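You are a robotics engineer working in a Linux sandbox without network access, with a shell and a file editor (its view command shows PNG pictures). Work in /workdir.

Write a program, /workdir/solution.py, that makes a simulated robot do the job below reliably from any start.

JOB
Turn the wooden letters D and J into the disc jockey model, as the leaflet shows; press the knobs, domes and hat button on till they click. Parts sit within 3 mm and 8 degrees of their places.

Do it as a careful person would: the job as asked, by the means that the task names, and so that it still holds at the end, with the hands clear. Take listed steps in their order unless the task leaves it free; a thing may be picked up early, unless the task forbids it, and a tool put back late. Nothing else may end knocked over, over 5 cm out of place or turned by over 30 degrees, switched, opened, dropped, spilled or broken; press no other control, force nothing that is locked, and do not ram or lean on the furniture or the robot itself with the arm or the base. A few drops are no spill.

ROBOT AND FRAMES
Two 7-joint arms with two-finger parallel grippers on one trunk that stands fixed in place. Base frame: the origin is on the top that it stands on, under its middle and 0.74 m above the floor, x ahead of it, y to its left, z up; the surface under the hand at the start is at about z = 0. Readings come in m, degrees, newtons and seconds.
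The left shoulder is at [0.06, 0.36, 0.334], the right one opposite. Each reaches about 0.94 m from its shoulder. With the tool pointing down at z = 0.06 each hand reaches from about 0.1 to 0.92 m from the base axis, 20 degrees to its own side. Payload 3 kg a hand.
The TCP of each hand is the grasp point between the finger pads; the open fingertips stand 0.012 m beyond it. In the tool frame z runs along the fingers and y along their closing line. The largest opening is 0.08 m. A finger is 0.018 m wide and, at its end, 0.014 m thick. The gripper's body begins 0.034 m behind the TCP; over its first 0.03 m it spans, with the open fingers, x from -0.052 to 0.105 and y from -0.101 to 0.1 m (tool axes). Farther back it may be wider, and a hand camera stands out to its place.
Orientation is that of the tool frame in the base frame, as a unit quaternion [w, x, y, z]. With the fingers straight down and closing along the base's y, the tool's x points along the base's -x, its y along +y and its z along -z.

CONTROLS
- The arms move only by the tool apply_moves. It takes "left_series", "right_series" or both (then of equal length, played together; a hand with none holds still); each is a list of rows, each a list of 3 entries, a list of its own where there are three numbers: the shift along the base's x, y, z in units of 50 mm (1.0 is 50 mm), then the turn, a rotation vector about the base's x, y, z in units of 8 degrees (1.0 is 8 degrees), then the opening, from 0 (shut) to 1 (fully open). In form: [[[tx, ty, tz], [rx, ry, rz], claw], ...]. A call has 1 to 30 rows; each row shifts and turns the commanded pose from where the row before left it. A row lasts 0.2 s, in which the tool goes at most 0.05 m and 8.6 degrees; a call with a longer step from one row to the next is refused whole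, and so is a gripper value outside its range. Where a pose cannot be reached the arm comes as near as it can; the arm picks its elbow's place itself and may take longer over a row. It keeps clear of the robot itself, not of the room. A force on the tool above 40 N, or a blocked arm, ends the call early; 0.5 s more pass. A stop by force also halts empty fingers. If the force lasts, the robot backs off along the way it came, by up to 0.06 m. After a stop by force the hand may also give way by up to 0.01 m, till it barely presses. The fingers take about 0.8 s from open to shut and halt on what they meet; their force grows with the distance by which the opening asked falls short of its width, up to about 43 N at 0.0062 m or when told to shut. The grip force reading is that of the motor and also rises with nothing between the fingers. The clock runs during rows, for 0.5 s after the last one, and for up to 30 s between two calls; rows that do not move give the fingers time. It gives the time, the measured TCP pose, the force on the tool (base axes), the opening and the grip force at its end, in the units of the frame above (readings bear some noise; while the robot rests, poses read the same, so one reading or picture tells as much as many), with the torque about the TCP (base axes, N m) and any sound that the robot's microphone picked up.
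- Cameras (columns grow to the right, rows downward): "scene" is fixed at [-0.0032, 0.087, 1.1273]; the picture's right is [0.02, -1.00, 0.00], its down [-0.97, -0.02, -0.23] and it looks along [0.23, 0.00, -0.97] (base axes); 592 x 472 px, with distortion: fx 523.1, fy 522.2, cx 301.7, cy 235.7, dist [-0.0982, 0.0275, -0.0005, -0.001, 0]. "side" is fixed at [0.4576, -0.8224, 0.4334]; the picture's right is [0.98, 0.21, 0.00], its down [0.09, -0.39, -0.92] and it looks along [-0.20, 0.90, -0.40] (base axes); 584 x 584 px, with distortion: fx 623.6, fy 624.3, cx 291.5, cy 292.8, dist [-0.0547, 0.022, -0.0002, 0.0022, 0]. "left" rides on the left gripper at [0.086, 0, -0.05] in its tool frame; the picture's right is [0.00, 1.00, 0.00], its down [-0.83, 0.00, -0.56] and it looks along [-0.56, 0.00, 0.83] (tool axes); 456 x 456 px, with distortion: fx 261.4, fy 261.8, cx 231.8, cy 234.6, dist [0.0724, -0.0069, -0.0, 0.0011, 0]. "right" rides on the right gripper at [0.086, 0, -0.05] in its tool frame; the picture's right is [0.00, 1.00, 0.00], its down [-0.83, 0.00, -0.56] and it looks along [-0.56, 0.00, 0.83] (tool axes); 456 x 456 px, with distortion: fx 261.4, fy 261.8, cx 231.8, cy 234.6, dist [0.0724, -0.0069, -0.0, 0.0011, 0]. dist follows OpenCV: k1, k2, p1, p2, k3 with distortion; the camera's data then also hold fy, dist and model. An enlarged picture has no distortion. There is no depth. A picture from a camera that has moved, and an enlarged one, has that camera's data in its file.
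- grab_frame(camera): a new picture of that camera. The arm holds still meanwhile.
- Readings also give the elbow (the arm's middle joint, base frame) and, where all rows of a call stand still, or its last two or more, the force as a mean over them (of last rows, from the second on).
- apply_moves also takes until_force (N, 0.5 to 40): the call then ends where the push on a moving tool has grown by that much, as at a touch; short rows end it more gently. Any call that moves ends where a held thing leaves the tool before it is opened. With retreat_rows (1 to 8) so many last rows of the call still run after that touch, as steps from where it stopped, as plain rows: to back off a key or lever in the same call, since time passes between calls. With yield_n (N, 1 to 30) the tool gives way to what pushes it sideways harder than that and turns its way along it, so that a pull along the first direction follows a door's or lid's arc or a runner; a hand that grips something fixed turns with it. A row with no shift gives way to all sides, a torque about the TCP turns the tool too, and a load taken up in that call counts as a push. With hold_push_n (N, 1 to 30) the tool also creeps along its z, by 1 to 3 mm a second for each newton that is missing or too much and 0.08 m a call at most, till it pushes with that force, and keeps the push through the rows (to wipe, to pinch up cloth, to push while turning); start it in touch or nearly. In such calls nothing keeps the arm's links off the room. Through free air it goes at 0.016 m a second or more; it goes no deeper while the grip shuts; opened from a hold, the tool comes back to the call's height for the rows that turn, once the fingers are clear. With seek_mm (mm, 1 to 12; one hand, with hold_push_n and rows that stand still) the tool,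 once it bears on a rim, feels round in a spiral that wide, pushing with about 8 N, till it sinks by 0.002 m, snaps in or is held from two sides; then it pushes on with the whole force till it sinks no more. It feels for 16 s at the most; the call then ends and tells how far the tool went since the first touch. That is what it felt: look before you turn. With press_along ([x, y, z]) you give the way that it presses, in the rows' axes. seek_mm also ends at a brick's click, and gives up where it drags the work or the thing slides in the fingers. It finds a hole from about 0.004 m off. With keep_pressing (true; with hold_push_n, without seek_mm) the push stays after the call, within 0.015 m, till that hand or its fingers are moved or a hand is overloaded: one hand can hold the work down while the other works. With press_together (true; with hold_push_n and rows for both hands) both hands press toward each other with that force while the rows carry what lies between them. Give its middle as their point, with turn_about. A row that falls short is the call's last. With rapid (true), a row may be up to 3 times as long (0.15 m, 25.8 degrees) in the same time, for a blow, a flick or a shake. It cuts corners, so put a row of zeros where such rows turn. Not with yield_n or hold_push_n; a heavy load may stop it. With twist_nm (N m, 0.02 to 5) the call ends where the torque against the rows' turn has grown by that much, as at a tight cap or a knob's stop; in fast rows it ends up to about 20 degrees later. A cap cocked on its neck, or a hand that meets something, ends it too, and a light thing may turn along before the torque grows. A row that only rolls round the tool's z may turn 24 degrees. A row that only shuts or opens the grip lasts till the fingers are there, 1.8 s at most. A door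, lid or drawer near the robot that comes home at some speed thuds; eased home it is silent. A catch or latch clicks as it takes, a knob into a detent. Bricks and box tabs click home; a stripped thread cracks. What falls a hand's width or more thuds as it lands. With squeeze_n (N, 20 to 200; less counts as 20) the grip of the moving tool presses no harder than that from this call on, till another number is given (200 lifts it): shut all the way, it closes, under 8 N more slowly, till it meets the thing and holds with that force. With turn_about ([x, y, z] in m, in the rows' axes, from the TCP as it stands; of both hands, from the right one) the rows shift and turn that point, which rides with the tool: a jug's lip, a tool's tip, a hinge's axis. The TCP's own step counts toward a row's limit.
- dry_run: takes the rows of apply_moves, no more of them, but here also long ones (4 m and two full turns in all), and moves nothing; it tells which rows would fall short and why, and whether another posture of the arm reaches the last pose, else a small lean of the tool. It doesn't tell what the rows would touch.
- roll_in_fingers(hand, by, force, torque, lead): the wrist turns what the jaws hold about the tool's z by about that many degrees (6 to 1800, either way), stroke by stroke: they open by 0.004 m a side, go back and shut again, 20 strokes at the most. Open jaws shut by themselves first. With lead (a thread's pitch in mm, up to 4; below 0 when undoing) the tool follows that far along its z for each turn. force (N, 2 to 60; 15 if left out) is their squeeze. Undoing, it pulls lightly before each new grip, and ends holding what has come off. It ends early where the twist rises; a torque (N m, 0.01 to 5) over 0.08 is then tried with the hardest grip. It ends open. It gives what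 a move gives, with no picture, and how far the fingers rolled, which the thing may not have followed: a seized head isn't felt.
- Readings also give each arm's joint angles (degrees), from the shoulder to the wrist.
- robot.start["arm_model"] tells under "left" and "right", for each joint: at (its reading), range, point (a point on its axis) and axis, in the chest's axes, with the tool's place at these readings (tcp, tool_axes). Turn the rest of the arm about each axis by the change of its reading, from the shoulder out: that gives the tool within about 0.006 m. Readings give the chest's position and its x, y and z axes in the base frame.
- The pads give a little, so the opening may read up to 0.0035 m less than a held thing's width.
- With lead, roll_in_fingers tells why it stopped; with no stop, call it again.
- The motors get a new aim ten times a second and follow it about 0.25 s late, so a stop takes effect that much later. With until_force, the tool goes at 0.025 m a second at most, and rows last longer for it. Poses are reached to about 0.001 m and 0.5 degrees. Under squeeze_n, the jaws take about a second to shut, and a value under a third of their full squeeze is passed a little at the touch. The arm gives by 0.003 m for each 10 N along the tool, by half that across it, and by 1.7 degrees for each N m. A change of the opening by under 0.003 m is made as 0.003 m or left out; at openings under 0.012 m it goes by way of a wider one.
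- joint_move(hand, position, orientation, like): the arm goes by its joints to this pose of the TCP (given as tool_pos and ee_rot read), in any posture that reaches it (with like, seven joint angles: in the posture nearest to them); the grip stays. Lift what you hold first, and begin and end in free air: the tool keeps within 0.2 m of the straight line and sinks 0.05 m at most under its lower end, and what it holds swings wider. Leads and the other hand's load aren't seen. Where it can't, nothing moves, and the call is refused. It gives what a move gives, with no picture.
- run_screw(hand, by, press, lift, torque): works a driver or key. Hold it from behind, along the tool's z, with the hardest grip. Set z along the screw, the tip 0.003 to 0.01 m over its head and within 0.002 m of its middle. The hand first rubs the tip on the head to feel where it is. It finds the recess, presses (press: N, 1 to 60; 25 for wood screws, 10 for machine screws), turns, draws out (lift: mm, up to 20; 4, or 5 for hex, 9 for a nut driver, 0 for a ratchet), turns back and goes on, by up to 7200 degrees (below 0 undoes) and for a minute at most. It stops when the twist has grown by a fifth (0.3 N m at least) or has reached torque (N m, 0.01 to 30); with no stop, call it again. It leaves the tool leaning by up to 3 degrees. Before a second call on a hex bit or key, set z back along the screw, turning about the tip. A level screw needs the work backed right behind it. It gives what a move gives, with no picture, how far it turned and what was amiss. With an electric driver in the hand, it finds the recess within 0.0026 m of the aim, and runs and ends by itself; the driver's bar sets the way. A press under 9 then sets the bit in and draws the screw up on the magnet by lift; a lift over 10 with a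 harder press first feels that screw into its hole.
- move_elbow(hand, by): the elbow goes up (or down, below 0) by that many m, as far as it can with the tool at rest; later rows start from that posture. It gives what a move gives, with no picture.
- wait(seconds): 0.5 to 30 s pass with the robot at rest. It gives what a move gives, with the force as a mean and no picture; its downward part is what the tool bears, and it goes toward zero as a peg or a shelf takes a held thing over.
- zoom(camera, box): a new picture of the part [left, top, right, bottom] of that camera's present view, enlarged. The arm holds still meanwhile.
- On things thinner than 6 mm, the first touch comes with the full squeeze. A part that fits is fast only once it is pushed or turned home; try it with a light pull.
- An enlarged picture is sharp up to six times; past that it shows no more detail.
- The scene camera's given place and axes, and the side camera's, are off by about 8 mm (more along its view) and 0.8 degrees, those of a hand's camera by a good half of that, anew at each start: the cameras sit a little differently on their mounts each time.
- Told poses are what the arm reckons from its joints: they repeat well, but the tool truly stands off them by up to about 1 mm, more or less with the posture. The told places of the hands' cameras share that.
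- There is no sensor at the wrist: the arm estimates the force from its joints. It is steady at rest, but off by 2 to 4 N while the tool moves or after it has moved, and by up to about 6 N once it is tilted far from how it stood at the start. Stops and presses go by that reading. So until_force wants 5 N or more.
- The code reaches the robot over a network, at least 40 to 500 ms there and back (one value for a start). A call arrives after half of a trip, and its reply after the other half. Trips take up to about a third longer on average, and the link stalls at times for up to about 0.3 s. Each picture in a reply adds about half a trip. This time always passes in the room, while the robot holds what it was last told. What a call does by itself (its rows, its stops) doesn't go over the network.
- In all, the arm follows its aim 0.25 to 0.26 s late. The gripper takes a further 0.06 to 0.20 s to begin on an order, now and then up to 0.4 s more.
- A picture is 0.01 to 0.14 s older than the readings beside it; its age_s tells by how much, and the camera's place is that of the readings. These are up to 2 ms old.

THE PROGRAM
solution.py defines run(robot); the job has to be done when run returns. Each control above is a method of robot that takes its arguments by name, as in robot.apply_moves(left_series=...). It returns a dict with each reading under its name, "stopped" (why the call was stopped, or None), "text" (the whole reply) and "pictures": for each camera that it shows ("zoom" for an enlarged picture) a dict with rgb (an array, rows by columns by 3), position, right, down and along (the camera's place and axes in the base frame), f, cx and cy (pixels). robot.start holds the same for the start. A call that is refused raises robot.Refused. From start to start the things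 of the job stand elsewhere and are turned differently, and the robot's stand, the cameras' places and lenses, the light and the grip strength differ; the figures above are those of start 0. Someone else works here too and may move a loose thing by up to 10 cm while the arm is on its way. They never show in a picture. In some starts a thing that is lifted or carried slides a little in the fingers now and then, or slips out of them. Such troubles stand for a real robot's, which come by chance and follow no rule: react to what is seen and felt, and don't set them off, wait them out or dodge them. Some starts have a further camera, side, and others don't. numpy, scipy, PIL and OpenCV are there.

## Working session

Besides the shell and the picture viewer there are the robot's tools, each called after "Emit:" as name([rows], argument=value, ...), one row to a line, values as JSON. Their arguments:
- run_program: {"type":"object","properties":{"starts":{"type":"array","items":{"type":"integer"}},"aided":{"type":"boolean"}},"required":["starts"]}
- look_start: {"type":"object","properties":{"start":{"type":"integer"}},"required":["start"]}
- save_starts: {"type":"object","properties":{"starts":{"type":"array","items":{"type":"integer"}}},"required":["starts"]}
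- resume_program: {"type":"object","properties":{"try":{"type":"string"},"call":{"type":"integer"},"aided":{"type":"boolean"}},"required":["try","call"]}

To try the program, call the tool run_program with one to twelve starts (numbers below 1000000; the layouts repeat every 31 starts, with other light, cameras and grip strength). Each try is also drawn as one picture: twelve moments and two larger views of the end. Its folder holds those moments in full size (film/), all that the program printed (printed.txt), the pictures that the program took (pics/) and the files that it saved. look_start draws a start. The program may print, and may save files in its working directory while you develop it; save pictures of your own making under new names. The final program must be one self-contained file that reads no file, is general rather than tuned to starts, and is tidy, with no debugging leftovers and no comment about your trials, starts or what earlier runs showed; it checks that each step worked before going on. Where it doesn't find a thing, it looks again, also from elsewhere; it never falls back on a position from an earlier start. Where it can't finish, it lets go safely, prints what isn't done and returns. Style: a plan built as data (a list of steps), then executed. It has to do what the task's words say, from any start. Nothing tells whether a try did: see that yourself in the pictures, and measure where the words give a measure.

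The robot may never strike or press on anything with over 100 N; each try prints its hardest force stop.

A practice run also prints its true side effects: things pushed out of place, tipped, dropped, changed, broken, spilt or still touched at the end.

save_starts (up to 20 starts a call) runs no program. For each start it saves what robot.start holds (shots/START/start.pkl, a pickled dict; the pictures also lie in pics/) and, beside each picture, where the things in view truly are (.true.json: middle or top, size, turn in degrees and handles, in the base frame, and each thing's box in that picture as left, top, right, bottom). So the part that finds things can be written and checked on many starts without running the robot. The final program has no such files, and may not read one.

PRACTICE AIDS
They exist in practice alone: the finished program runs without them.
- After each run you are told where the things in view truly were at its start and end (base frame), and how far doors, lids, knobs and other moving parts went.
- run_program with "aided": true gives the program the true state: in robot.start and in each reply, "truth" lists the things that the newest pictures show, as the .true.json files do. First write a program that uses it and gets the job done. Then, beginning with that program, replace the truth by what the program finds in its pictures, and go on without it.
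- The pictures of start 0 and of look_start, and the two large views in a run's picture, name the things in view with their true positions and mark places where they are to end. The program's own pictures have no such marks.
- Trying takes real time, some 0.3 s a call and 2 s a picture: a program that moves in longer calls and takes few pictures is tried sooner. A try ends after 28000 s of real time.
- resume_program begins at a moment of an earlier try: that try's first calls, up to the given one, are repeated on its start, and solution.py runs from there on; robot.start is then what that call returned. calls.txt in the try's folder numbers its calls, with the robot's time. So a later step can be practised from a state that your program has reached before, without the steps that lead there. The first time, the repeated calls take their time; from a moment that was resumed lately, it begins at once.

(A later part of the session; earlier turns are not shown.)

```bash
cd /workdir; cat src/58_search.py src/70_cell.py
```

```text
def spread_out(points, count):
    """Indices of points that lie as far apart as may be."""
    chosen, distance = [0], norm(points - points[0])
    for _ in range(min(count, len(points)) - 1):
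        chosen.append(distance.argmax())
        distance = np.minimum(distance, norm(points - points[chosen[-1]]))
    return np.array(chosen)


class Outline:
    """A blob's paint in one view: samples of its border, and for each pixel the way to where the paint may be."""

    def __init__(self, sight, blob):
        self.view = view = sight.view
        pixels, depth = view.project(blob.points)
        self.scale = view.focal[0] * MM / max(depth.mean(), 0.03)
        self.origin = pixels.min(0) - 40 * self.scale
        extent = pixels.max(0) + 40 * self.scale - self.origin
        self.step = max(1.0, 0.6 * self.scale, extent.max() / 500)
        self.shape = shape = np.maximum(extent / self.step, 1).astype(int)
        grid = self.origin + self.step * np.stack(np.indices(shape), -1)
        labels = sight.labels_at(view.eye + view.rays(grid.reshape(-1, 2)) * depth.mean()).reshape(shape)
        lumps = ndimage.label(ndimage.binary_opening(labels == blob.colour))[0]
        touched = lumps[self.cells(pixels)]
        own = np.isin(lumps, touched[touched > 0])
        border = grid[own & ~ndimage.binary_erosion(own)]
        self.border = border[spread_out(border, 36)] if len(border) > 12 else None
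        self.border_terms = None if self.border is None else np.float32(np.c_[-2 * self.border, np.ones(len(self.border))])
        barred = (labels == WOOD) | ((labels == BACKDROP) & (blob.colour < WHITE))
        nearest = ndimage.distance_transform_edt(barred, return_distances=False, return_indices=True)
        self.pull = np.moveaxis(nearest - np.indices(shape), 0, -1) * self.step

    def cells(self, pixels):
        return tuple(np.moveaxis(np.round((pixels - self.origin) / self.step).clip(0, self.shape - 1).astype(int), -1, 0))

    def misses(self, points):
        """For sets of model points: those that should move in the picture, and by how many pixels."""
        pixels = self.view.project(points)[0]
        outside = self.pull[self.cells(pixels[:, :40])]
        nearest = np.argmin(self.border_terms @ np.float32([*np.moveaxis(pixels, -1, 0), dot(pixels, pixels)]).swapaxes(0, 1), -1)
        uncovered = self.border - np.take_along_axis(pixels, nearest[..., None], 1)
        return (np.concatenate([points[:, :40], np.take_along_axis(points, nearest[..., None], 1)], 1),
                np.concatenate([outside, uncovered], 1))


def guess_poses(kind, blob, outlines, count, rng):
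    """Unlike poses in which a kind's paint fills the outlines, the likeliest first."""
    points, _, colours = kind.shape.skin
    paint = points[colours == blob.colour]
    paint, hull = paint[spread_out(paint, 120)], points[spread_out(points, 30)]
    ups = [up for up in itertools.product((0, 1, -1), repeat=3) if 0 < np.abs(up).sum() < 3]
    rots = np.concatenate([turn(2, np.arange(12) * 30 * DEG) @ rot_onto(up, UP) for up in ups])
    places = np.vstack([np.tile(blob.centre, (len(rots), 1)), rng.choice(blob.points, len(rots))])
    rots = np.concatenate([rots, rots])
    poses = frame(rots, places - rots @ paint.mean(0))
    for width, keep in ((12, 432), (8, 300), (6, 200), (4, 150), (3, 120), (3, 100), (2, 80), (2, 80), (2, 80)):
        centres, cloud = carry(poses, paint.mean(0)), carry(poses, paint)
        square = np.diag([1 / (20 * MM)] * 3 + [1 / (25 * DEG)] * 3) ** 2 * 4
        slope, cost = 0, 0
        for outline in outlines:
            moving, offsets = outline.misses(cloud)
            size = norm(offsets) / outline.scale
            jacobian = motion_jacobian(outline.view, moving, unit(offsets), centres[:, None]) / outline.scale
            weighted = np.swapaxes(jacobian, 1, 2) / (width ** 2 + size ** 2)[:, None]
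            square, slope = square + weighted @ jacobian, slope + weighted @ size[..., None]
            cost += np.log1p((size / width) ** 2).mean(-1) / len(outlines)
        poses = nudged(poses, 1.3 * np.linalg.solve(square, slope)[..., 0], centres)
        lowest = carry(poses, hull)[..., 2].min(-1)
        cost += np.log1p((np.minimum(lowest + 2 * MM, 0) / (8 * MM)) ** 2)
        order = np.argsort(cost)[:keep]
        poses, cost = poses[order], cost[order]
    chosen = []
    for pose in poses[cost < cost[0] + 0.35]:
        if not any(alike(kind, pose, other, 4 * MM, 25 * DEG) for other in chosen):
            chosen.append(pose)
    return chosen[:count]


def alike(kind, a, b, distance, angle):
    shift, turned = gap(a @ kind.symmetries, b)
    return norm(carry(a, kind.shape.centre) - carry(b, kind.shape.centre)) < distance and turned.min() < angle


def colour_match(body, sights):
    """How well the pictures show the body's colours where they should, from 0 to 1; its small marks count, too."""
    points, normals, colours = body.shape.skin
    points, normals = carry(body.pose, points), normals @ body.pose[:3, :3].T
    likes, which = [np.zeros(0)], [np.zeros(0, int)]
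    for sight in sights:
        rays = points - sight.view.eye
        seen = (dot(unit(rays), normals) < -0.25) & (colours != HOLE) & (sight.labels_at(points) != UNSEEN)
        seen[seen] = trace_body(body, sight.view.eye, rays[seen])[0] > 0.998
        if seen.any():
            rgb = sight.view.sample(sight.view.project(points[seen])[0][:, None])[:, 0]
            likes.append(likeness(shades(rgb), colours[seen], 1.5))
            which.append(colours[seen])
    likes, which = np.concatenate(likes), np.concatenate(which)
    weights = np.bincount(which)[which] ** -0.5
    return likes @ weights / max(weights.sum(), 1e-6)


@dataclass
class Finding:
    body: Body
    fit: Fit
    colour: float

    @property
    def evidence(self):
        return self.fit.evidence * self.colour

    @property
    def plausible(self):
        return self.fit.share > 0.55 and self.colour > 0.5

    @property
    def convincing(self):
        return self.fit.share > 0.75 and self.colour > 0.6


def weigh(body, sights, known, prior=spread(4, 12)):
    """The body fitted to the sights, with how well they bear it out."""
    fit = fit_edges([(sight.view, [body]) for sight in sights], known, prior, (4, 2.5, 1.5, 0.8), 100, 0.6)
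    return Finding(body.moved(fit.motion), fit, colour_match(body.moved(fit.motion), sights))


def look_alikes(body):
    """The body turned over and round about the middle of its paint."""
    points, _, colours = body.shape.skin
    paint = points[colours == body.kind.colour]
    turns = np.array([(0, 0, 0, 180, 0, 0), (0, 0, 0, 0, 180, 0)] + [(0, 0, 0, 0, 0, yaw) for yaw in (180, 90, -90)]) * DEG
    poses = body.pose @ nudged(np.eye(4), turns[:1 if body.kind.turns == ROUND else 5], (paint.min(0) + paint.max(0)) / 2)
    return [Body(body.kind, pose) for pose in poses]


def best_first(findings):
    return sorted(findings, key=lambda finding: -finding.evidence)


def search(kinds, blob, sights, known, rng):
    """The ways in which any of the kinds may lie in a blob, the best first."""
    outlines = [outline for outline in (Outline(sight, blob) for sight in sights) if outline.border is not None]
    if len(outlines) < 2:
        return []
    findings = best_first(weigh(Body(kind, pose), sights, known)
                          for kind in kinds for pose in guess_poses(kind, blob, outlines, 24, rng))
    for _ in range(3):
        if findings[0].fit.share < 0.8:
            motions = nudged(np.eye(4), rng.normal(0, [1.5 * MM] * 3 + [12 * DEG] * 3, (12, 6)), blob.centre)
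            findings = best_first(findings + [weigh(finding.body.moved(motion), sights, known)
                                              for finding, motion in zip(findings[:4] * 3, motions)])
    return best_first(findings + [weigh(body, sights, known) for body in look_alikes(findings[0].body)])


def rivalry(findings):
    """The evidence for the best other reading, as a share of that for the first."""
    best = findings[0]
    rivals = [other.evidence for other in findings if other.body.kind is not best.body.kind
              or not alike(best.body.kind, other.body.pose, best.body.pose, 5 * MM, 25 * DEG)]
    return max(rivals, default=0) / max(best.evidence, 1e-6)


# ----------------------------------------------------------------------------
# The robot in its room
# ----------------------------------------------------------------------------

LOOK_DIRECTIONS = np.array([turn(2, azimuth * DEG) @ turn(1, slant * DEG) @ UP for slant, azimuths in (
    (5, [0]), (28, range(0, 360, 45)), (48, range(15, 360, 30))) for azimuth in azimuths])
IN_PLACE = (2.8 * MM, 7.5 * DEG)
TIME_ALLOWED = 4500  # seconds, after which nothing new is begun


def flattened(part):
    """The part laid exactly on the face on which it lies as near as can be seen; else as it is."""
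    ups = part.kind.rests[:, 2, :3] @ part.pose[:3, :3].T
    up = ups[ups[:, 2].argmax()]
    if angle_between(up, UP) * part.shape.radius > 1.2 * MM:
        return part
    return part.moved(nudged(np.eye(4), np.r_[0, 0, 0, vector_of(rot_onto(up, UP))], part.centre))


class Cell:
    """The robot and what it knows of its surroundings."""

    def __init__(self, robot):
        self.robot, self.reply = robot, robot.start
        self.rng = np.random.default_rng(1)
        self.hands = [Hand(self, side) for side in ('left', 'right')]
        self.corner, self.doubt = None, 0.03
        self.mounts = [Body(TRUNK, np.eye(4))] + [Body(FOOT, frame(pos=hand.chain.shoulder * [1, 1, 0]))
                                                  for hand in self.hands]
        self.furniture = []  # the leaflet and the boards
        self.model = []      # the stage and the parts that stand on it
        self.loose = []      # the other parts, as far as they are found
        self.cloth = np.zeros((0, 3))
        self.active = self.hands[0]  # the hand that moved last
        self.snaps = 0       # how many clicks were heard
        self.pressed = set()   # the steps whose parts have clicked or were pressed home
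        self.suspects = set()  # those whose parts did not look home, and were given another press
        self.attempts, self.patience = Counter(), 0
        self.stops = Counter()  # for each step, how often its part was put down on the way
        self.vetted = []     # the loose parts that were checked for getting hemmed in by the model
        self.rescues = 0     # how many of them had to be moved early
        self.setbacks = 0    # since a step was last completed
        self.refusals = 0    # how many of them were lanes that an arm could not enter
        self.doubts = []     # places that need a new look

    def call(self, name, **arguments):
        reply = getattr(self.robot, name)(**arguments)
        self.reply = {**self.reply, **reply}
        self.snaps += any(line.startswith('heard') and ('snap' in line or 'click' in line)
                          for line in reply['text'].splitlines())
        return reply

    # -- keeping track of the work

    def placed(self, step):
        return next((body for body in self.model if body.step is step), None)

    def done(self, step):
        return bool(self.placed(step)) and (step in self.pressed or not (step.clicks or step.binds))

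    @property
    def in_time(self):
        return self.reply['time'] < TIME_ALLOWED

    def next_step(self):
        names = {body.step.name for body in self.model[1:]}
        return next((step for step in PLAN if not self.done(step) and names.issuperset(step.after)
                     and self.attempts[step] < self.patience and self.in_time), None)

    def missing(self):
        """The kinds of the parts that are not known to be on the model, on the table or in a hand."""
        known = self.model[1:] + self.loose + [hand.load for hand in self.hands if hand.load]
        return list((Counter(step.kind for step in PLAN) - Counter(body.kind for body in known)).elements())

    def note_setback(self, look_again):
        self.setbacks += 1
        if self.active.lane:
            self.active.shunned.append(self.active.lane.pose)
        if look_again and self.model:
            self.cast_doubt(self.active.pose[:3, 3])

    def cast_doubt(self, point):
        self.doubts.append(np.r_[np.clip(point[:2], np.maximum(self.corner[:2] - TABLE, [0.1, -9]), self.corner[:2]), 0])

    def forget_setbacks(self):
        self.setbacks = self.refusals = 0
        for hand in self.hands:
            hand.lane, hand.shunned = None, []

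    @property
    def whim(self):
        """How much chance has a say in a choice, so that a new attempt differs from the last."""
        return min(0.1 * self.setbacks, 0.5)

    @property
    def berth(self):
        """How much further off the feet to plan, after the controller has turned a lane down."""
        return 4 * MM * (self.refusals % 3)

    @property
    def least_share(self):
        """How much of a thing's outline a picture has to show; less once it was looked for again and again."""
        return max(0.66 - 0.05 * self.setbacks, 0.4)

    # -- the lie of things

    @property
    def bodies(self):
        return self.mounts + self.furniture + self.model + self.loose

    @contextmanager
    def supposing(self, model, loose):
        actual, self.model, self.loose = (self.model, self.loose), model, loose
        try:
            yield
        finally:
            self.model, self.loose = actual

    def near(self, point, distance=0.2, without=()):
        return [body for body in self.bodies
                if body not in without and norm(body.centre - point) < body.shape.radius + distance]

    def space(self, hand, other_q=None, more=(), without=()):
        other = hand.other
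        pose = other.pose if other_q is None else other.chain.tool(other_q)
        riding = other.riding_balls()
        balls = np.vstack([other.balls(other_q), np.c_[carry(pose, riding[:, :3]), riding[:, 3]]])
        balls[:len(BALLS), 3] += 0.015 * (BALL_LINK > 2)
        balls = np.vstack([balls] + [arm.chain.keep_out + [0, 0, 0, self.berth] for arm in self.hands])
        bodies = [body for body in self.bodies if body not in without] + list(more)
        return Space(bodies, self.cloth, self.corner - self.doubt, balls)

    def floor_under(self, points):
        """The height of the table, a board or the stage under each point."""
        floor = np.zeros(points.shape[:-1])
        for body in self.furniture + self.model[:1]:
            corners = body.shape.corners[:8]
            over = box_distance(carry(inverse(body.pose), points)[..., :2], corners.min(0)[:2], corners.max(0)[:2]) < 0
            floor = np.maximum(floor, over * corners[:, 2].max())
        return floor

    def on_holder(self, part):
        """Whether a part sits on one of the right board's pegs."""
        pose = inverse(self.furniture[-1].pose) @ part.pose
        return pose[2, 2] > 0.95 and norm(HOLDERS[:, :2] * MM - pose[:2, 3]).min() < 9 * MM
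< truncated lines 310-335 >
...it.max()):
                yield spots[merit.argmax()]
                merit[norm(spots - spots[merit.argmax()]) < 0.1] = -np.inf

    def move_model(self, motion, pivot):
        for body in self.model:
            body.move(level(motion, pivot))

    def hands_for(self, point):
        """The hands, the better placed first."""
        return sorted(self.hands, key=lambda hand: norm(hand.chain.shoulder - point) + 0.1 * hand.parked - bool(hand.load))

    # -- taking pictures

    def first_look(self):
        views = [View(self.call('zoom', camera=name, box=[0, 0, *picture['rgb'].shape[1::-1]])['pictures']['zoom'],
                      Camera()) for name, picture in self.robot.start['pictures'].items()]
        self.corner = find_corner(views)
        self.furniture = [Body(LEAFLET, frame(pos=self.corner + LEAFLET_FROM_CORNER))]

    def overview(self, hand, eye, target):
        """Pictures of the table from about a given place."""
        offsets = np.array([(0, 0, 0), (-0.06, 0, 0.03), (0, -0.07 * np.sign(eye[1]), 0), (0, 0, 0.08)])
        options = [camera_poses(target, [unit(eye + offset - target)], [norm(eye + offset - target)], (22, 32))[0]
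                   for offset in offsets]
        hand.other.park()
        if hand.go_to_any(np.concatenate(options), np.repeat([0, 0.6, 0.6, 0.8], len(options[0]))) is None:
            return []
        return hand.tiles(2)

    def survey(self):
        views, jitter = [], 0.04 * bool(self.model or self.setbacks)
        middle = self.corner[1] - TABLE[1] / 2
        for hand, side in zip(self.hands, (1, -1)):
            for x, y in ((0.2, 0.16), (0.46, 0.16), (0.5, 0.47), (0.26, 0.5)):
                eye = np.array([x, middle + side * y, 0.42]) + self.rng.uniform(-jitter, jitter, 3)
                views += self.overview(hand, eye, np.array([0.18 + 0.45 * x, eye[1] - 0.02 * side, 0]))
        return views

    def go_look(self, points, earlier, hands=None, without=(), distances=(0.19, 0.25)):
        """Brings a camera to where it sees points from another side than the earlier views; gives its hand, or None."""
        centre = (points.min(0) + points.max(0)) / 2
        others = self.near(centre, without=without)
        samples = points[spread_out(points, 12)] + 0.004 * UP
        costs = [4 * np.mean(nearest_depth(others, eye, samples - eye) < 0.97) for eye in centre + 0.22 * LOOK_DIRECTIONS]
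        for view in earlier:
            closeness = np.minimum(1, (0.25 / norm(view.eye - centre)) ** 2)
            costs += 3 * closeness * np.exp(-(angle_between(LOOK_DIRECTIONS, view.eye - centre) / (45 * DEG)) ** 2)
        poses, which, distance = camera_poses(centre, LOOK_DIRECTIONS, distances, (12, 28))
        high = carry(poses, np.vstack([box_corners(HAND_BOXES), 0.012 * Z + np.outer([1, -1], 0.055 * Y)]))
        high = high[..., 2].min(1) > TRAVEL_HEIGHT
        for hand in hands or self.hands_for(centre):
            hand.other.park()
            if hand.go_to_any(poses[high], (np.array(costs)[which] + 4 * distance)[high]) is not None:
                return hand

    def look(self, points, earlier, count, **options):
        """Up to count close pictures of points."""
        views = []
        for _ in range(count):
            hand = self.go_look(points, earlier + views, **options)
            if hand:
                views.append(hand.zoom_on(points, 0.022))
        return views

    # -- finding things

    def sights(self, views, points, without=()):
        """The views that show some of the points, read for paints."""
        views = [view for view in views if view.holds(view.project(points)[0]).mean() > 0.25]
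        sights = [Sight(view, self.near(points.mean(0), 0.3, without), self.corner) for view in views]
        return [sight for sight in sights if np.mean(sight.labels_at(points) != UNSEEN) > 0.25]

    def learn_from(self, body, views):
        """Improves the mount of each camera that has seen a body from three sides."""
        for hand in self.hands:
            own = [(view, [body]) for view in views if view.camera is hand.camera]
            if len(own) > 2:
                fit = fit_edges(own, self.near(body.centre, without=[body]), spread(3, 5), (2.5, 1.5, 0.8, 0.8),
                                wobble=1.0, blur=0.3, learn=True)
                if fit.share > 0.7:
                    hand.camera.correction, hand.camera.covariance = fit.lesson

    def examine(self, blob, views, keen):
        """The missing part that a blob is, if any; takes further views where it is in doubt."""
        sights = []
        for looks, most_rivalry in ((0, 0.8), (2, 0.9), (2, 0.93), (2, 1)):
            views += self.look(blob.points, [sight.view for sight in sights], looks)
            sights = self.sights(views, blob.points)
            blobs = find_blobs(sights, np.maximum(blob.points.min(0) - 0.008, [-9, -9, 0]), blob.points.max(0) + 0.008,
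                               0.0025)
            blob = next((new for new in blobs if new.colour == blob.colour), None)
            kinds = [kind for kind in dict.fromkeys(self.missing()) if blob and blob.may_be(kind)]
            if not kinds:
                return None
            findings = search(kinds, blob, sights, self.near(blob.centre), self.rng)
            if findings: say('   examine', desc(findings[0].body), 'views %d share %.2f colour %.2f rival %.2f' % (len(sights), findings[0].fit.share, findings[0].colour, rivalry(findings)))  #D
            if findings and findings[0].convincing and len(sights) > 2 and rivalry(findings) <= most_rivalry:
                break
            if not (findings and findings[0].fit.share > 0.55 or keen and most_rivalry < 0.93):
                return None
        if findings[0].plausible:
            self.learn_from(findings[0].body, [sight.view for sight in sights])
            return findings[0].body

    def identify(self, views, middle, reach):
        """Adds the missing parts that lie within reach of a place to the loose ones."""
        views, top = list(views), max(0.08, max(body.cloud[:, 2].max() for body in self.model) + 0.04)
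        low = np.maximum(middle - reach, [0, self.corner[1] - TABLE[1], 0])
        high = np.r_[np.minimum(middle + reach, self.corner)[:2], top]
        blobs = find_blobs([Sight(view, self.bodies, self.corner) for view in views], low, high, 0.004)
        cloths = [blob.points for blob in blobs if blob.volume > 0.0008 and blob.colour < WHITE]
        if cloths and not len(self.cloth):
            self.cloth = heaped(cloths[0])
        supports = cKDTree(np.vstack([body.cloud for body in self.model]))
        blobs = [blob for blob in blobs if blob.points[:, 2].min() < 0.05 or supports.query(blob.points)[0].min() < 0.015]
        blobs.sort(key=lambda blob: (blob.points[:, 2].min() > 0.02, blob.colour))
        for keen, blob in itertools.product((False, True), blobs):
            while self.in_time and any(map(blob.may_be, self.missing())) and (body := self.examine(blob, views, keen)):
                goals = [step.body(self.model[0]) for step in PLAN if step.kind is body.kind and not self.placed(step)]
                goals = [goal for goal in goals if alike(body.kind, body.pose, goal.pose, *IN_PLACE)]
                self.model += goals
                self.loose += [] if goals else [body]

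    @property
    def table_middle(self):
        return self.corner - np.r_[TABLE / 2, 0]

    def model_on(self, slab_pose, views):
        """The stage near a slab, turned as its pegs and what stands on them show, and how well it fits the views."""
        views = [view for view in views if view.holds(view.project(carry(slab_pose, STAGE.shape.cloud))[0]).mean() > 0.2]
        model, options = self.model or [Body(STAGE, np.eye(4))], [(0, None)]
        for half_turn, offset in itertools.product((0, np.pi) if views else (), 11 * MM * np.array([0 * X, X, -X, Y, -Y])):
            stage = Body(STAGE, slab_pose @ frame(turn(2, half_turn), offset))
            stage = stage.moved(fit_edges([(view, [stage]) for view in views], (), spread((8, 8, 0.3), (0.05, 0.05, 2)),
                                          (9, 6, 3, 1.5), 400, 0.5, 0.3).motion)
            parts = [part.moved(stage.pose @ inverse(model[0].pose)) for part in model[1:]]
            fit = fit_edges([(view, [Body(STAGE_PEGS, stage.pose)] + parts) for view in views], (),
                            spread((1, 1, 0.3), (0.05, 0.05, 0.3)), (2, 1), 200, 0.5, 0.3)
            options.append((fit.share, [stage] + parts))
        return max(options, key=lambda option: option[0])

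    def find_stage(self, views):
        slabs, options = [], []
        while len(slabs) < 4 and not any(share > 0.6 for share, _ in options):
            slabs.append(find_slab(views, STAGE, self.table_middle, 0.45, range(0, 180, 2), slabs, 0.05))
            options.append(self.model_on(slabs[-1].pose, views))
            say('   stage', desc(slabs[-1]), 'share %.2f' % options[-1][0])  #D
        share, model = max(options, key=lambda option: option[0])
        if share > 0.5:
            self.model, self.vetted = model, []

    def find_furniture(self, views):
        def refined(body, shift, angle, reaches):
            prior = spread((shift, shift, 0.1), (0.01, 0.01, angle))
            return body.moved(fit_edges([(view, [body]) for view in views], (), prior, reaches, 400, 0.5, 0.5).motion)

        self.corner, self.doubt = find_corner(views, self.corner, (0.04, 0.04)), 0.012
        leaflet = refined(Body(LEAFLET, frame(pos=self.corner + LEAFLET_FROM_CORNER)), 15, 3, (20, 12, 6, 3, 2))
        self.find_stage(views)
        left, right = (find_slab(views, BOARD, self.table_middle + side * 0.3 * Y, 0.25, range(-20, 21), self.model[:1], 0.19)
                       for side in (1, -1))
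        self.furniture = [leaflet, refined(left, 4, 1, (4, 3, 2)), Body(PEG_BOARD, refined(right, 4, 1, (4, 3, 2)).pose)]

    # -- looking again

    def verify(self, part, views):
        """Whether a part of the model is in its place; takes further views where in doubt, and strikes it off if not.

        A part that may have jammed on its peg is first given another press.
        """
        def sits(leeway):
            distance, angle = np.multiply(IN_PLACE, leeway)
            return alike(part.kind, best.body.pose, part.pose, distance, angle) and gap(best.body.pose, part.pose)[0] < distance

        views, others = list(views), self.near(part.centre, without=[part])
        for looks in (0, 2, 2):
            views += self.look(part.cloud, views, looks, without=[part])
            sights = self.sights(views, part.cloud, [part])
            if not sights:
                continue
            turned = look_alikes(part)[2:3] if part.kind.turns == 1 else []
            findings = [weigh(body, sights, others, spread((1.2, 1.2, 3), 4)) for body in [part] + turned]
            best = findings[0]
            say('   verify', part.step.name, diff(part.pose, best.body.pose), 'views %d share %.2f of %.0f colour %.2f rival %.2f' % (len(sights), best.fit.share, best.fit.support[:, 1].sum(), best.colour, rivalry(findings)))  #D
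            keep(sights[-1].view, [best.body], others)  #D
            if best.convincing and best.fit.evidence > 15 and rivalry(findings) < 0.9 and sits(1):
                self.suspects.discard(part.step)
                return True
        if part.step.binds and part.step not in self.suspects:
            self.suspects.add(part.step)
            self.pressed.discard(part.step)
        elif sights and not (best.plausible and rivalry(findings) < 1.1 and sits(1.3)):
            self.model.remove(part)
            self.pressed.discard(part.step)
        return part in self.model

    def model_fit(self, views):
        return fit_edges([(view, self.model) for view in views], self.loose, spread((5, 5, 1), (0.1, 0.1, 2)),
                         (8, 5, 3, 1.5, 0.8), 120, 0.6, 0.2)

    def check_model(self, views, thorough=False):
        """Follows the stage if it was moved, and checks the parts on it from the top down: those in view, or all."""
        views = [view for view in views if view.holds(view.project(self.model[0].cloud)[0]).mean() > 0.1]
        fit = self.model_fit(views) if views else None
        if fit is None or fit.support[:, 1].sum() < 300:
            return
        say('   model', diff(self.model[0].pose, fit.motion @ self.model[0].pose), 'share %.2f of %.0f' % (fit.share, fit.support[:, 1].sum()))  #D
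        if fit.share > 0.5:
            self.move_model(fit.motion, self.model[0].centre)
        else:
            views = self.look_over(self.model[0].centre, 0.25)
            self.find_stage(views)
        for part in self.model[:0:-1]:
            if (not any(part.step.name in other.step.after for other in self.model[1:])
                    and (thorough or self.sights(views, part.cloud, [part]))):
                self.verify(part, views)

    def check_loose(self, views):
        """Forgets the loose parts that the views don't show where they were."""
        for part in list(self.loose):
            sights = self.sights(views, part.cloud, [part])
            if len(sights) > 1:
                finding = weigh(part, sights, self.near(part.centre, without=[part]))
                if not (finding.plausible and alike(part.kind, finding.body.pose, part.pose, 4 * MM, 10 * DEG)):
                    say('   forget', desc(part), 'share %.2f colour %.2f' % (finding.fit.share, finding.colour), diff(part.pose, finding.body.pose))  #D
                    self.loose.remove(part)

    def look_over(self, place, reach):
        """Pictures from three sides of all that lies within reach of a place."""
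        ring = place * [1, 1, 0] + turn(2, np.arange(12) * 30 * DEG) @ (reach * X) + 0.02 * UP
        return self.look(ring, [], 3, distances=(0.32, 0.38))

    def review(self, place):
        """Looks again at what lies round a place, and further afield if a part has gone."""
        say('review', place.round(3))  #D
        views = self.look_over(place, 0.16)
        if self.model[0].shape.depth(carry(inverse(self.model[0].pose), place[None]))[0] < 0.06:
            self.check_model(views)
        self.check_loose(views)
        self.identify(views, place, 0.2)
        if self.missing():
            self.review_table()

    def review_table(self):
        say('review table', [KNAME[k] for k in self.missing()])  #D
        views = self.survey()
        self.check_model(views)
        self.check_loose(views)
        self.identify(views, self.table_middle, TABLE[1] / 2)

    def inspect(self):
        """Looks the whole model over, and for any part that has left it."""
        points, count = np.vstack([body.cloud for body in self.model]), len(self.model)
        self.check_model(self.look(points, [], 3, without=self.model, distances=(0.32, 0.38)), thorough=True)
        if len(self.model) < count:
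            self.review(self.model[0].centre * [1, 1, 0])
```

```bash
cd /workdir; cat src/75_plan.py src/78_moves.py
```

```text
# ----------------------------------------------------------------------------
# The plan, in the leaflet's order
# ----------------------------------------------------------------------------

@dataclass(eq=False)
class Step:
    name: str
    kind: Kind
    seat: tuple          # where its socket's mouth comes to lie, in mm in the stage's frame
    depth: float         # how far the peg reaches into it, in mm
    after: tuple = ()    # the steps that it stands on
    clicks: bool = False
    binds: bool = False  # whether it is lopsided, and so can jam part way down its peg

    def body(self, stage):
        return Body(self.kind, stage.pose @ frame(pos=np.array(self.seat) * MM), self)


PLAN = [
    Step('left desk leg', LEG, (-43, -42, 18), 11),
    Step('right desk leg', LEG, (43, -42, 18), 11),
    Step('desk top', DESK, (0, -42, 58), 21, ('left desk leg', 'right desk leg')),
    Step('left record', RECORD, (-43, -42, 68), 11, ('desk top',)),
    Step('right record', RECORD, (43, -42, 68), 11, ('desk top',)),
    Step('mixer', MIXER, (0, -42, 68), 7, ('desk top',)),
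    Step('rear knob', KNOB, (0, -29, 82), 7, ('mixer',), clicks=True),
    Step('front knob', KNOB, (0, -55, 82), 7, ('mixer',), clicks=True),
    Step('trousers', TROUSERS, (0, 24, 18), 10.2),
    Step('shirt', SHIRT, (0, 24, 64), 10, ('trousers',)),
    Step('reaching arm', REACHING_ARM, (-27, 24, 88), 10, ('shirt',), binds=True),
    Step('raised arm', RAISED_ARM, (27, 24, 88), 10, ('shirt',), binds=True),
    Step('J head', HEAD, (0, 24, 103), 9, ('shirt',)),
    Step('D hat', HAT, (0, 24, 157), 7, ('J head',)),
    Step('headphones', HEADPHONES, (0, 24, 191.6), 15.4, ('D hat',)),
    Step('hat button', BUTTON, (0, 24, 200.3), 7, ('headphones',), clicks=True),
    Step('left speaker', SPEAKER, (-96, 30, 18), 10.2),
    Step('right speaker', SPEAKER, (96, 30, 18), 10.2),
    Step('left dome', DOME, (-96, 30, 80), 8, ('left speaker',), clicks=True),
    Step('right dome', DOME, (96, 30, 80), 8, ('right speaker',), clicks=True),
]


# ----------------------------------------------------------------------------
# Planning the moves of a part
# ----------------------------------------------------------------------------

EASY = 1.3        # a move that costs less is taken without looking for a better one
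STOP_COST = 2.0   # of putting a part down and taking it again
HASTY = 0.6       # a search with so much haste takes about the first way that it finds
TIP_COST = 0.7    # of letting it drop the last bit into its rest
YAWS = frame(turn(2, np.arange(12) * 30 * DEG))
HOVER = 0.007
LONGEST_PUSH = 0.038  # a part that is pushed further without a new look slips off the fingertip


@dataclass
class Target:
    """Poses at one place, any of which will do for a part, each with the cost of what remains from there."""
    poses: np.ndarray
    costs: np.ndarray
    final: bool = False


@dataclass
class Move:
    cost: float = np.inf
    hand: Hand = None
    part: Body = None
    lanes: list = None  # where it is taken and where it is left
    target: Target = None


def cheapest(moves):
    return min(moves, key=lambda move: move.cost, default=Move())


def takings_of(cell, part, least_gap=LEAST_GAP, shift=0 * X):
    """The sites of those hands that can take a part as it lies, or after a shift; the better placed first.

    A part on a holder is taken over its socket, since it binds on the peg if it is lifted by one end.
    """
    poses = shifted(cell.settled(part), shift) @ part.kind.symmetries
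    grasps = grasps_of(part.kind, 6 * MM) if cell.on_holder(part) and least_gap > 0 else grasps_of(part.kind)
    sites = (Site(hand, part, poses, grasps, False, least_gap) for hand in cell.hands_for(part.centre))
    return [site for site in sites if best_lanes([site], haste=HASTY)[1]]


def leaving(taking, target):
    """The site at which a part, taken at another, is left at a target."""
    return Site(taking.hand, taking.part, target.poses, taking.grasps, True, LEAST_GAP, taking.barred + target.costs)


def plan_move(takings, target, limit=np.inf):
    """The best way to bring a part to a target in one grasp, if it costs less than a limit."""
    best = Move()
    for taking in takings:
        if best.cost > target.costs.min() + EASY:
            cost, lanes = best_lanes([taking, leaving(taking, target)], min(best.cost, limit))
            best = cheapest([best, Move(cost, taking.hand, taking.part, lanes, target)])
    return best


def resting_poses(spot, rest):
    return shifted(YAWS @ rest, spot + 0.3 * MM * UP)


def stopover(cell, part, spot, rest, target):
    """A rest on a spot as a target, in those turns from which one more grasp leads to the next target; or None."""
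    costs = np.full(len(YAWS), np.inf)
    for hand in cell.hands_for(spot):
        taking = Site(hand, part, resting_poses(spot, rest), grasps_of(part.kind), False)
        sites = [taking, leaving(taking, target)]
        while (found := best_lanes(sites, costs.min() + 1.5, 300, HASTY))[1]:
            index = taking.parts.index(found[1][0].part)
            costs[index], taking.costs[:, index] = min(costs[index], found[0]), np.inf
    usable, releases = np.isfinite(costs), [rest, *part.kind.tipped(rest)]
    if usable.any():
        return Target(np.concatenate([resting_poses(spot, release)[usable] for release in releases]),
                      np.concatenate([costs[usable] + STOP_COST + TIP_COST * (release is not rest) for release in releases]))


def plan_way(cell, takings, goal, direct=True):
    """The first move of the cheapest way to a goal, with up to two stops on the table."""
    part, best, targets = takings[0].part, plan_move(takings, goal) if direct else Move(), [goal]
    rests = [rest for rest in part.kind.rests if rest[2, 2] > -0.5]
    for count in (1, 2):
        stops = []
        for target, spot, rest in itertools.product(targets, cell.free_spots(part), rests):
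            if best.cost > count * (STOP_COST + 2 * EASY):
                if stop := stopover(cell, part, spot, rest, target):
                    stops.append(stop)
                    best = cheapest([best, plan_move(takings, stop, best.cost)])
        targets = sorted(stops, key=lambda stop: stop.costs.min())[:1]
    return best


def final_target(cell, step):
    poses = step.body(cell.model[0]).pose @ step.kind.symmetries
    return Target(poses, np.zeros(len(poses)), final=True)


def choose_move(cell, step, parts, least_gap):
    """The move that brings a step on, with any of some parts."""
    goal, options = final_target(cell, step), [takings for part in parts if (takings := takings_of(cell, part, least_gap))]
    move = cheapest(plan_move(takings, goal, EASY + STOP_COST * (1 + cell.stops[step])) for takings in options)
    return move if move.lanes else cheapest(plan_way(cell, takings, goal) for takings in options)


def last_step_for(part):
    return next(step for step in PLAN[::-1] if step.kind is part.kind)


def plan_aside(cell, part):
    """A move that puts a part on a free spot until its turn comes."""
    takings = takings_of(cell, part)
    return plan_way(cell, takings, final_target(cell, last_step_for(part)), direct=False) if takings else Move()


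def gets_hemmed_in(cell, part):
    """Whether a part would be out of reach behind the model by the time that it is needed."""
    earlier = PLAN[:PLAN.index(last_step_for(part))]
    if norm(part.centre - cell.model[0].centre) > 0.25 or len(earlier) < 2:
        return False
    with cell.supposing(cell.model[:1] + [step.body(cell.model[0]) for step in earlier],
                        [other for other in cell.loose if last_step_for(other) not in earlier]):
        return not takings_of(cell, part)


def blockers(cell, step, parts):
    """The other loose parts that bar the best move for a step."""
    with cell.supposing(cell.model, parts):
        lanes = choose_move(cell, step, parts, LEAST_GAP).lanes or []
    places = [(place, lane.width + SLACK) for lane in lanes for way in lane.ways
              for start, end in zip([lane.pose, *way], way) for place in (start, *stations(start, end, 0.018))]
    return [other for other in cell.loose if other not in parts
            and any(np.isinf(tightness(hand_distances(other.cloud, *place), LEAST_GAP)) for place in places)]


def lane_to(hand, target):
    """The lane along which a hand can leave its load at a target, or None."""
    grasp = Grasps.single(inverse(hand.load.pose), hand.load_width)
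    for least_gap in (LEAST_GAP, -1 * MM):
        lanes = best_lanes([Site(hand, hand.load, target.poses, grasp, True, least_gap, target.costs)])[1]
        if lanes:
            return lanes[0]


def lane_aside(hand):
    """A lane that leaves the load on a free spot: on a face if that can be, else as it hangs from the fingers."""
    hanging = hand.load.moved(frame(TOOL_DOWN))
    lowest = min(hanging.cloud[:, 2].min(), -FINGER_BOXES[0, 1, 2] - 2 * MM)
    rests = [] if hand.load_in_doubt else [rest for rest in hand.load.kind.rests if rest[2, 2] > -0.5]
    for rest in rests + [shifted(hanging.pose, -lowest * UP)]:
        for spot in hand.cell.free_spots(hand.load, 4):
            if lane := lane_to(hand, Target(resting_poses(spot, rest), np.zeros(len(YAWS)))):
                return lane
    raise NoWay('there is no room to put the part down')


def touches(part, point, others):
    """Ways to hold the shut fingertips just over a point on a part, to come down clear of other bodies; as grasps."""
    tips, found = FINGER_BOXES[0, 1] * np.array([(1, 1, 1), (1, -1, 1), (-1, 1, 1), (-1, -1, 1)]), []
    around = np.vstack([body.cloud for body in others])
    for group, angles in enumerate(itertools.product(range(0, 360, 15), range(-45, 46, 15), (-12, 0, 12))):
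        yaw, lean, roll = np.array(angles) * DEG
        rot = part.pose[:3, :3] @ turn(2, yaw) @ TOOL_DOWN @ turn(1, lean) @ turn(0, roll)
        pose = frame(rot, point - rot @ tips[tips @ rot[2] < (tips @ rot[2]).min() + 0.1 * MM].mean(0))
        cost = 1.5 * abs(lean) + 5 * abs(roll) + tightness(hand_distances(around, shifted(pose, -MM * UP), 0), LEAST_GAP)
        if np.isfinite(cost) and min(hand_distances(part.cloud, pose, 0)) > -3 * MM:
            found.append((inverse(part.pose) @ shifted(pose, HOVER * UP), 0.0, cost, group))
    return found and Grasps(*map(np.array, zip(*found)))


def plan_press(cell, part):
    """A way to press on the top of a part, over its socket. The toy's arms are pressed off the side of the neck."""
    axis = np.outer(np.arange(0, 0.07, 0.1 * MM), Z)
    top = carry(part.pose, axis[part.shape.depth(axis) < 0][-1])
    if part.step.binds:
        top += 2 * MM * np.sign(part.step.seat[0]) * part.pose[:3, 0]
    grasps, best = touches(part, top, cell.near(top, without=[part])), Move()
    for hand in cell.hands_for(part.centre) if grasps else ():
        cost, lanes = best_lanes([Site(hand, part, part.pose[None], grasps, False)], best.cost - 0.3)
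        best = cheapest([best, Move(cost, hand, part, lanes)])
    return best


def free_slides(cell, part):
    """Distinct shifts by which a part can slide without running into anything; to the roomiest place first."""
    points, slides = part.cloud[spread_out(part.cloud, 80)], []
    others = cell.near(part.centre, without=[part])
    cloth = cKDTree(np.vstack([cell.cloth, UP]))
    tall = np.vstack([cell.cloth] + [body.cloud for body in others])
    tall = cKDTree(np.vstack([tall[tall[:, 2] > 0.03], UP])[:, :2])

    def off_feet(shifts):
        return np.min([norm((part.centre + shifts - hand.chain.shoulder)[:, :2]) for hand in cell.hands], 0) - 0.15

    for direction in turn(2, np.arange(24) * 15 * DEG) @ X:
        shifts = np.outer(np.arange(0, 0.121, 0.005), direction)
        swept = points + shifts[:, None]
        gaps = np.array([cloth.query(swept)[0].min(1)]
                        + [body.shape.depth(carry(inverse(body.pose), swept)).min(1) for body in others])
        free = np.all(gaps > np.minimum(gaps[:, :1], 2 * MM) - 1 * MM, 0) & cell.on_table(part.centre + shifts, 0.05)
        free &= off_feet(shifts) > min(off_feet(shifts)[0], 0.06) - 2 * MM
        slides += list(shifts[np.logical_and.accumulate(free)][4::3])
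    slides = np.reshape(slides, (-1, 3))
    merits = np.minimum(tall.query((part.centre + slides)[:, :2])[0], off_feet(slides)).clip(max=0.12) - 0.3 * norm(slides)
    merits += cell.rng.normal(0, 0.05 * cell.whim, len(slides))
    while np.isfinite(merits).any():
        best = slides[merits.argmax()]
        merits[norm(slides - best) < 0.35 * norm(best)] = -np.inf
        yield best


def last_passage(points, boxes, way):
    """How far points have to go along a way until the last has left some boxes, and which point that is."""
    times = (boxes[:, :, None] - points) / np.where(np.abs(way) < 1e-6, 1e-6, way)
    entries, exits = times.min(1).max(-1), times.max(1).min(-1)
    exits = np.where(entries < exits, exits, -np.inf).max(0)
    return exits.max(), exits.argmax()


def pushes(part, slide):
    """Ways to hold a fingertip low behind a part, the hand shut or wide open, as grasps. Square on and central is cheap."""
    way, points, found = unit(slide), part.cloud[spread_out(part.cloud, 200)], []
    middle = np.r_[carry(part.pose, part.kind.middle)[:2], points[:, 2].min()]
    pair, finger = FINGER_BOXES.copy(), FINGER_BOXES + MAX_OPENING / 2 * Y
    pair[:, 0, 1] = -pair[:, 1, 1]
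    pushers = [(0, pair, 0)] + [(MAX_OPENING, np.sort(finger * [1, side, 1], 1), side * roll * DEG)
                                for side in (1, -1) for roll in (0, 15)]
    ways = itertools.product(np.arange(24) * 15 * DEG, np.arange(-45, 46, 15) * DEG, pushers)
    for group, (yaw, lean, (opening, boxes, roll)) in enumerate(ways):
        rot = turn(2, np.arctan2(way[1], way[0]) + yaw) @ TOOL_DOWN @ turn(1, lean) @ turn(0, roll)
        tip = box_corners(boxes[:1]) @ rot.T
        tip = tip[tip[:, 2] < tip[:, 2].min() + 0.1 * MM].mean(0)
        for aside, height in itertools.product((0, 0.01, -0.01), (2.5 * MM, 8.5 * MM)):
            place = middle + aside * np.cross(UP, way) + height * UP - tip
            (clear, _), (firm, contact) = (last_passage((points - place) @ rot, boxes + [[-margin], [margin]], way @ rot)
                                           for margin in (3 * MM, -2 * MM))
            if firm > max(clear - 0.4 * norm(slide), -1):
                cost = (abs(np.sin(2 * yaw)) + 60 * abs(aside) + 50 * height + 0.5 * bool(opening) + 20 * (clear - firm)
                        + 2 * abs(roll) + 60 * max(0, points[contact, 2] - middle[2] - 0.02))
                found.append((inverse(part.pose) @ frame(rot, place - clear * way), opening - SLACK, cost, group))
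    return Grasps(*map(np.array, zip(*found)))


def plan_slide(cell, part, slide):
    """The best way to push a part by a given shift."""
    lying = Body(part.kind, cell.settled(part))
    grasps, best = pushes(lying, slide), Move()
    for hand in cell.hands_for(part.centre):
        cost, lanes = best_lanes([Site(hand, part, lying.pose[None], grasps, False, slide=slide)], best.cost - 0.5, 800, 0.2)
        best = cheapest([best, Move(cost, hand, part, lanes)])
    return best


def plan_nudge(cell, part):
    """A push over the first stretch of a way to where a part can be taken; failing that, of any free way."""
    def slides():
        others = []
        for slide in itertools.islice(free_slides(cell, part), 24):
            if takings_of(cell, part, shift=slide):
                yield slide
            else:
                others.append(slide)
        yield from others

    tried = []
    for slide in () if cell.on_holder(part) else slides():
        if all(angle_between(slide, other) > 5 * DEG for other in tried):
            tried.append(slide)
            if (move := plan_slide(cell, part, unit(slide) * min(norm(slide) + 3 * MM, LONGEST_PUSH))).lanes:
                return move
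    return Move()


def plan_rescue(cell, step):
    """A move that brings out a part of a later step which the growing model would hem in, if there is one."""
    for part in cell.loose:
        if part.kind is not step.kind and part not in cell.vetted and cell.rescues < 6:
            cell.vetted.append(part)
            if gets_hemmed_in(cell, part):
                cell.rescues += 1
                move = plan_aside(cell, part)
                move = move if move.lanes else plan_nudge(cell, part)
                if move.lanes:
                    return move


def plan_fetch(cell, step, parts):
    """The move for one of some parts; failing that, one that makes room for it, or one that passes by a hair."""
    move = choose_move(cell, step, parts, LEAST_GAP)
    if not move.lanes and cell.attempts[step] % 4 < 3:
        move = cheapest(plan_aside(cell, other) for other in blockers(cell, step, parts))
        move = move if move.lanes else cheapest(plan_nudge(cell, part) for part in parts)
    move = move if move.lanes else choose_move(cell, step, parts, -1.5 * MM)
    if not move.lanes:
        cell.attempts[step] += 2
        raise Setback('there is no way to take the part')
    return move
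```

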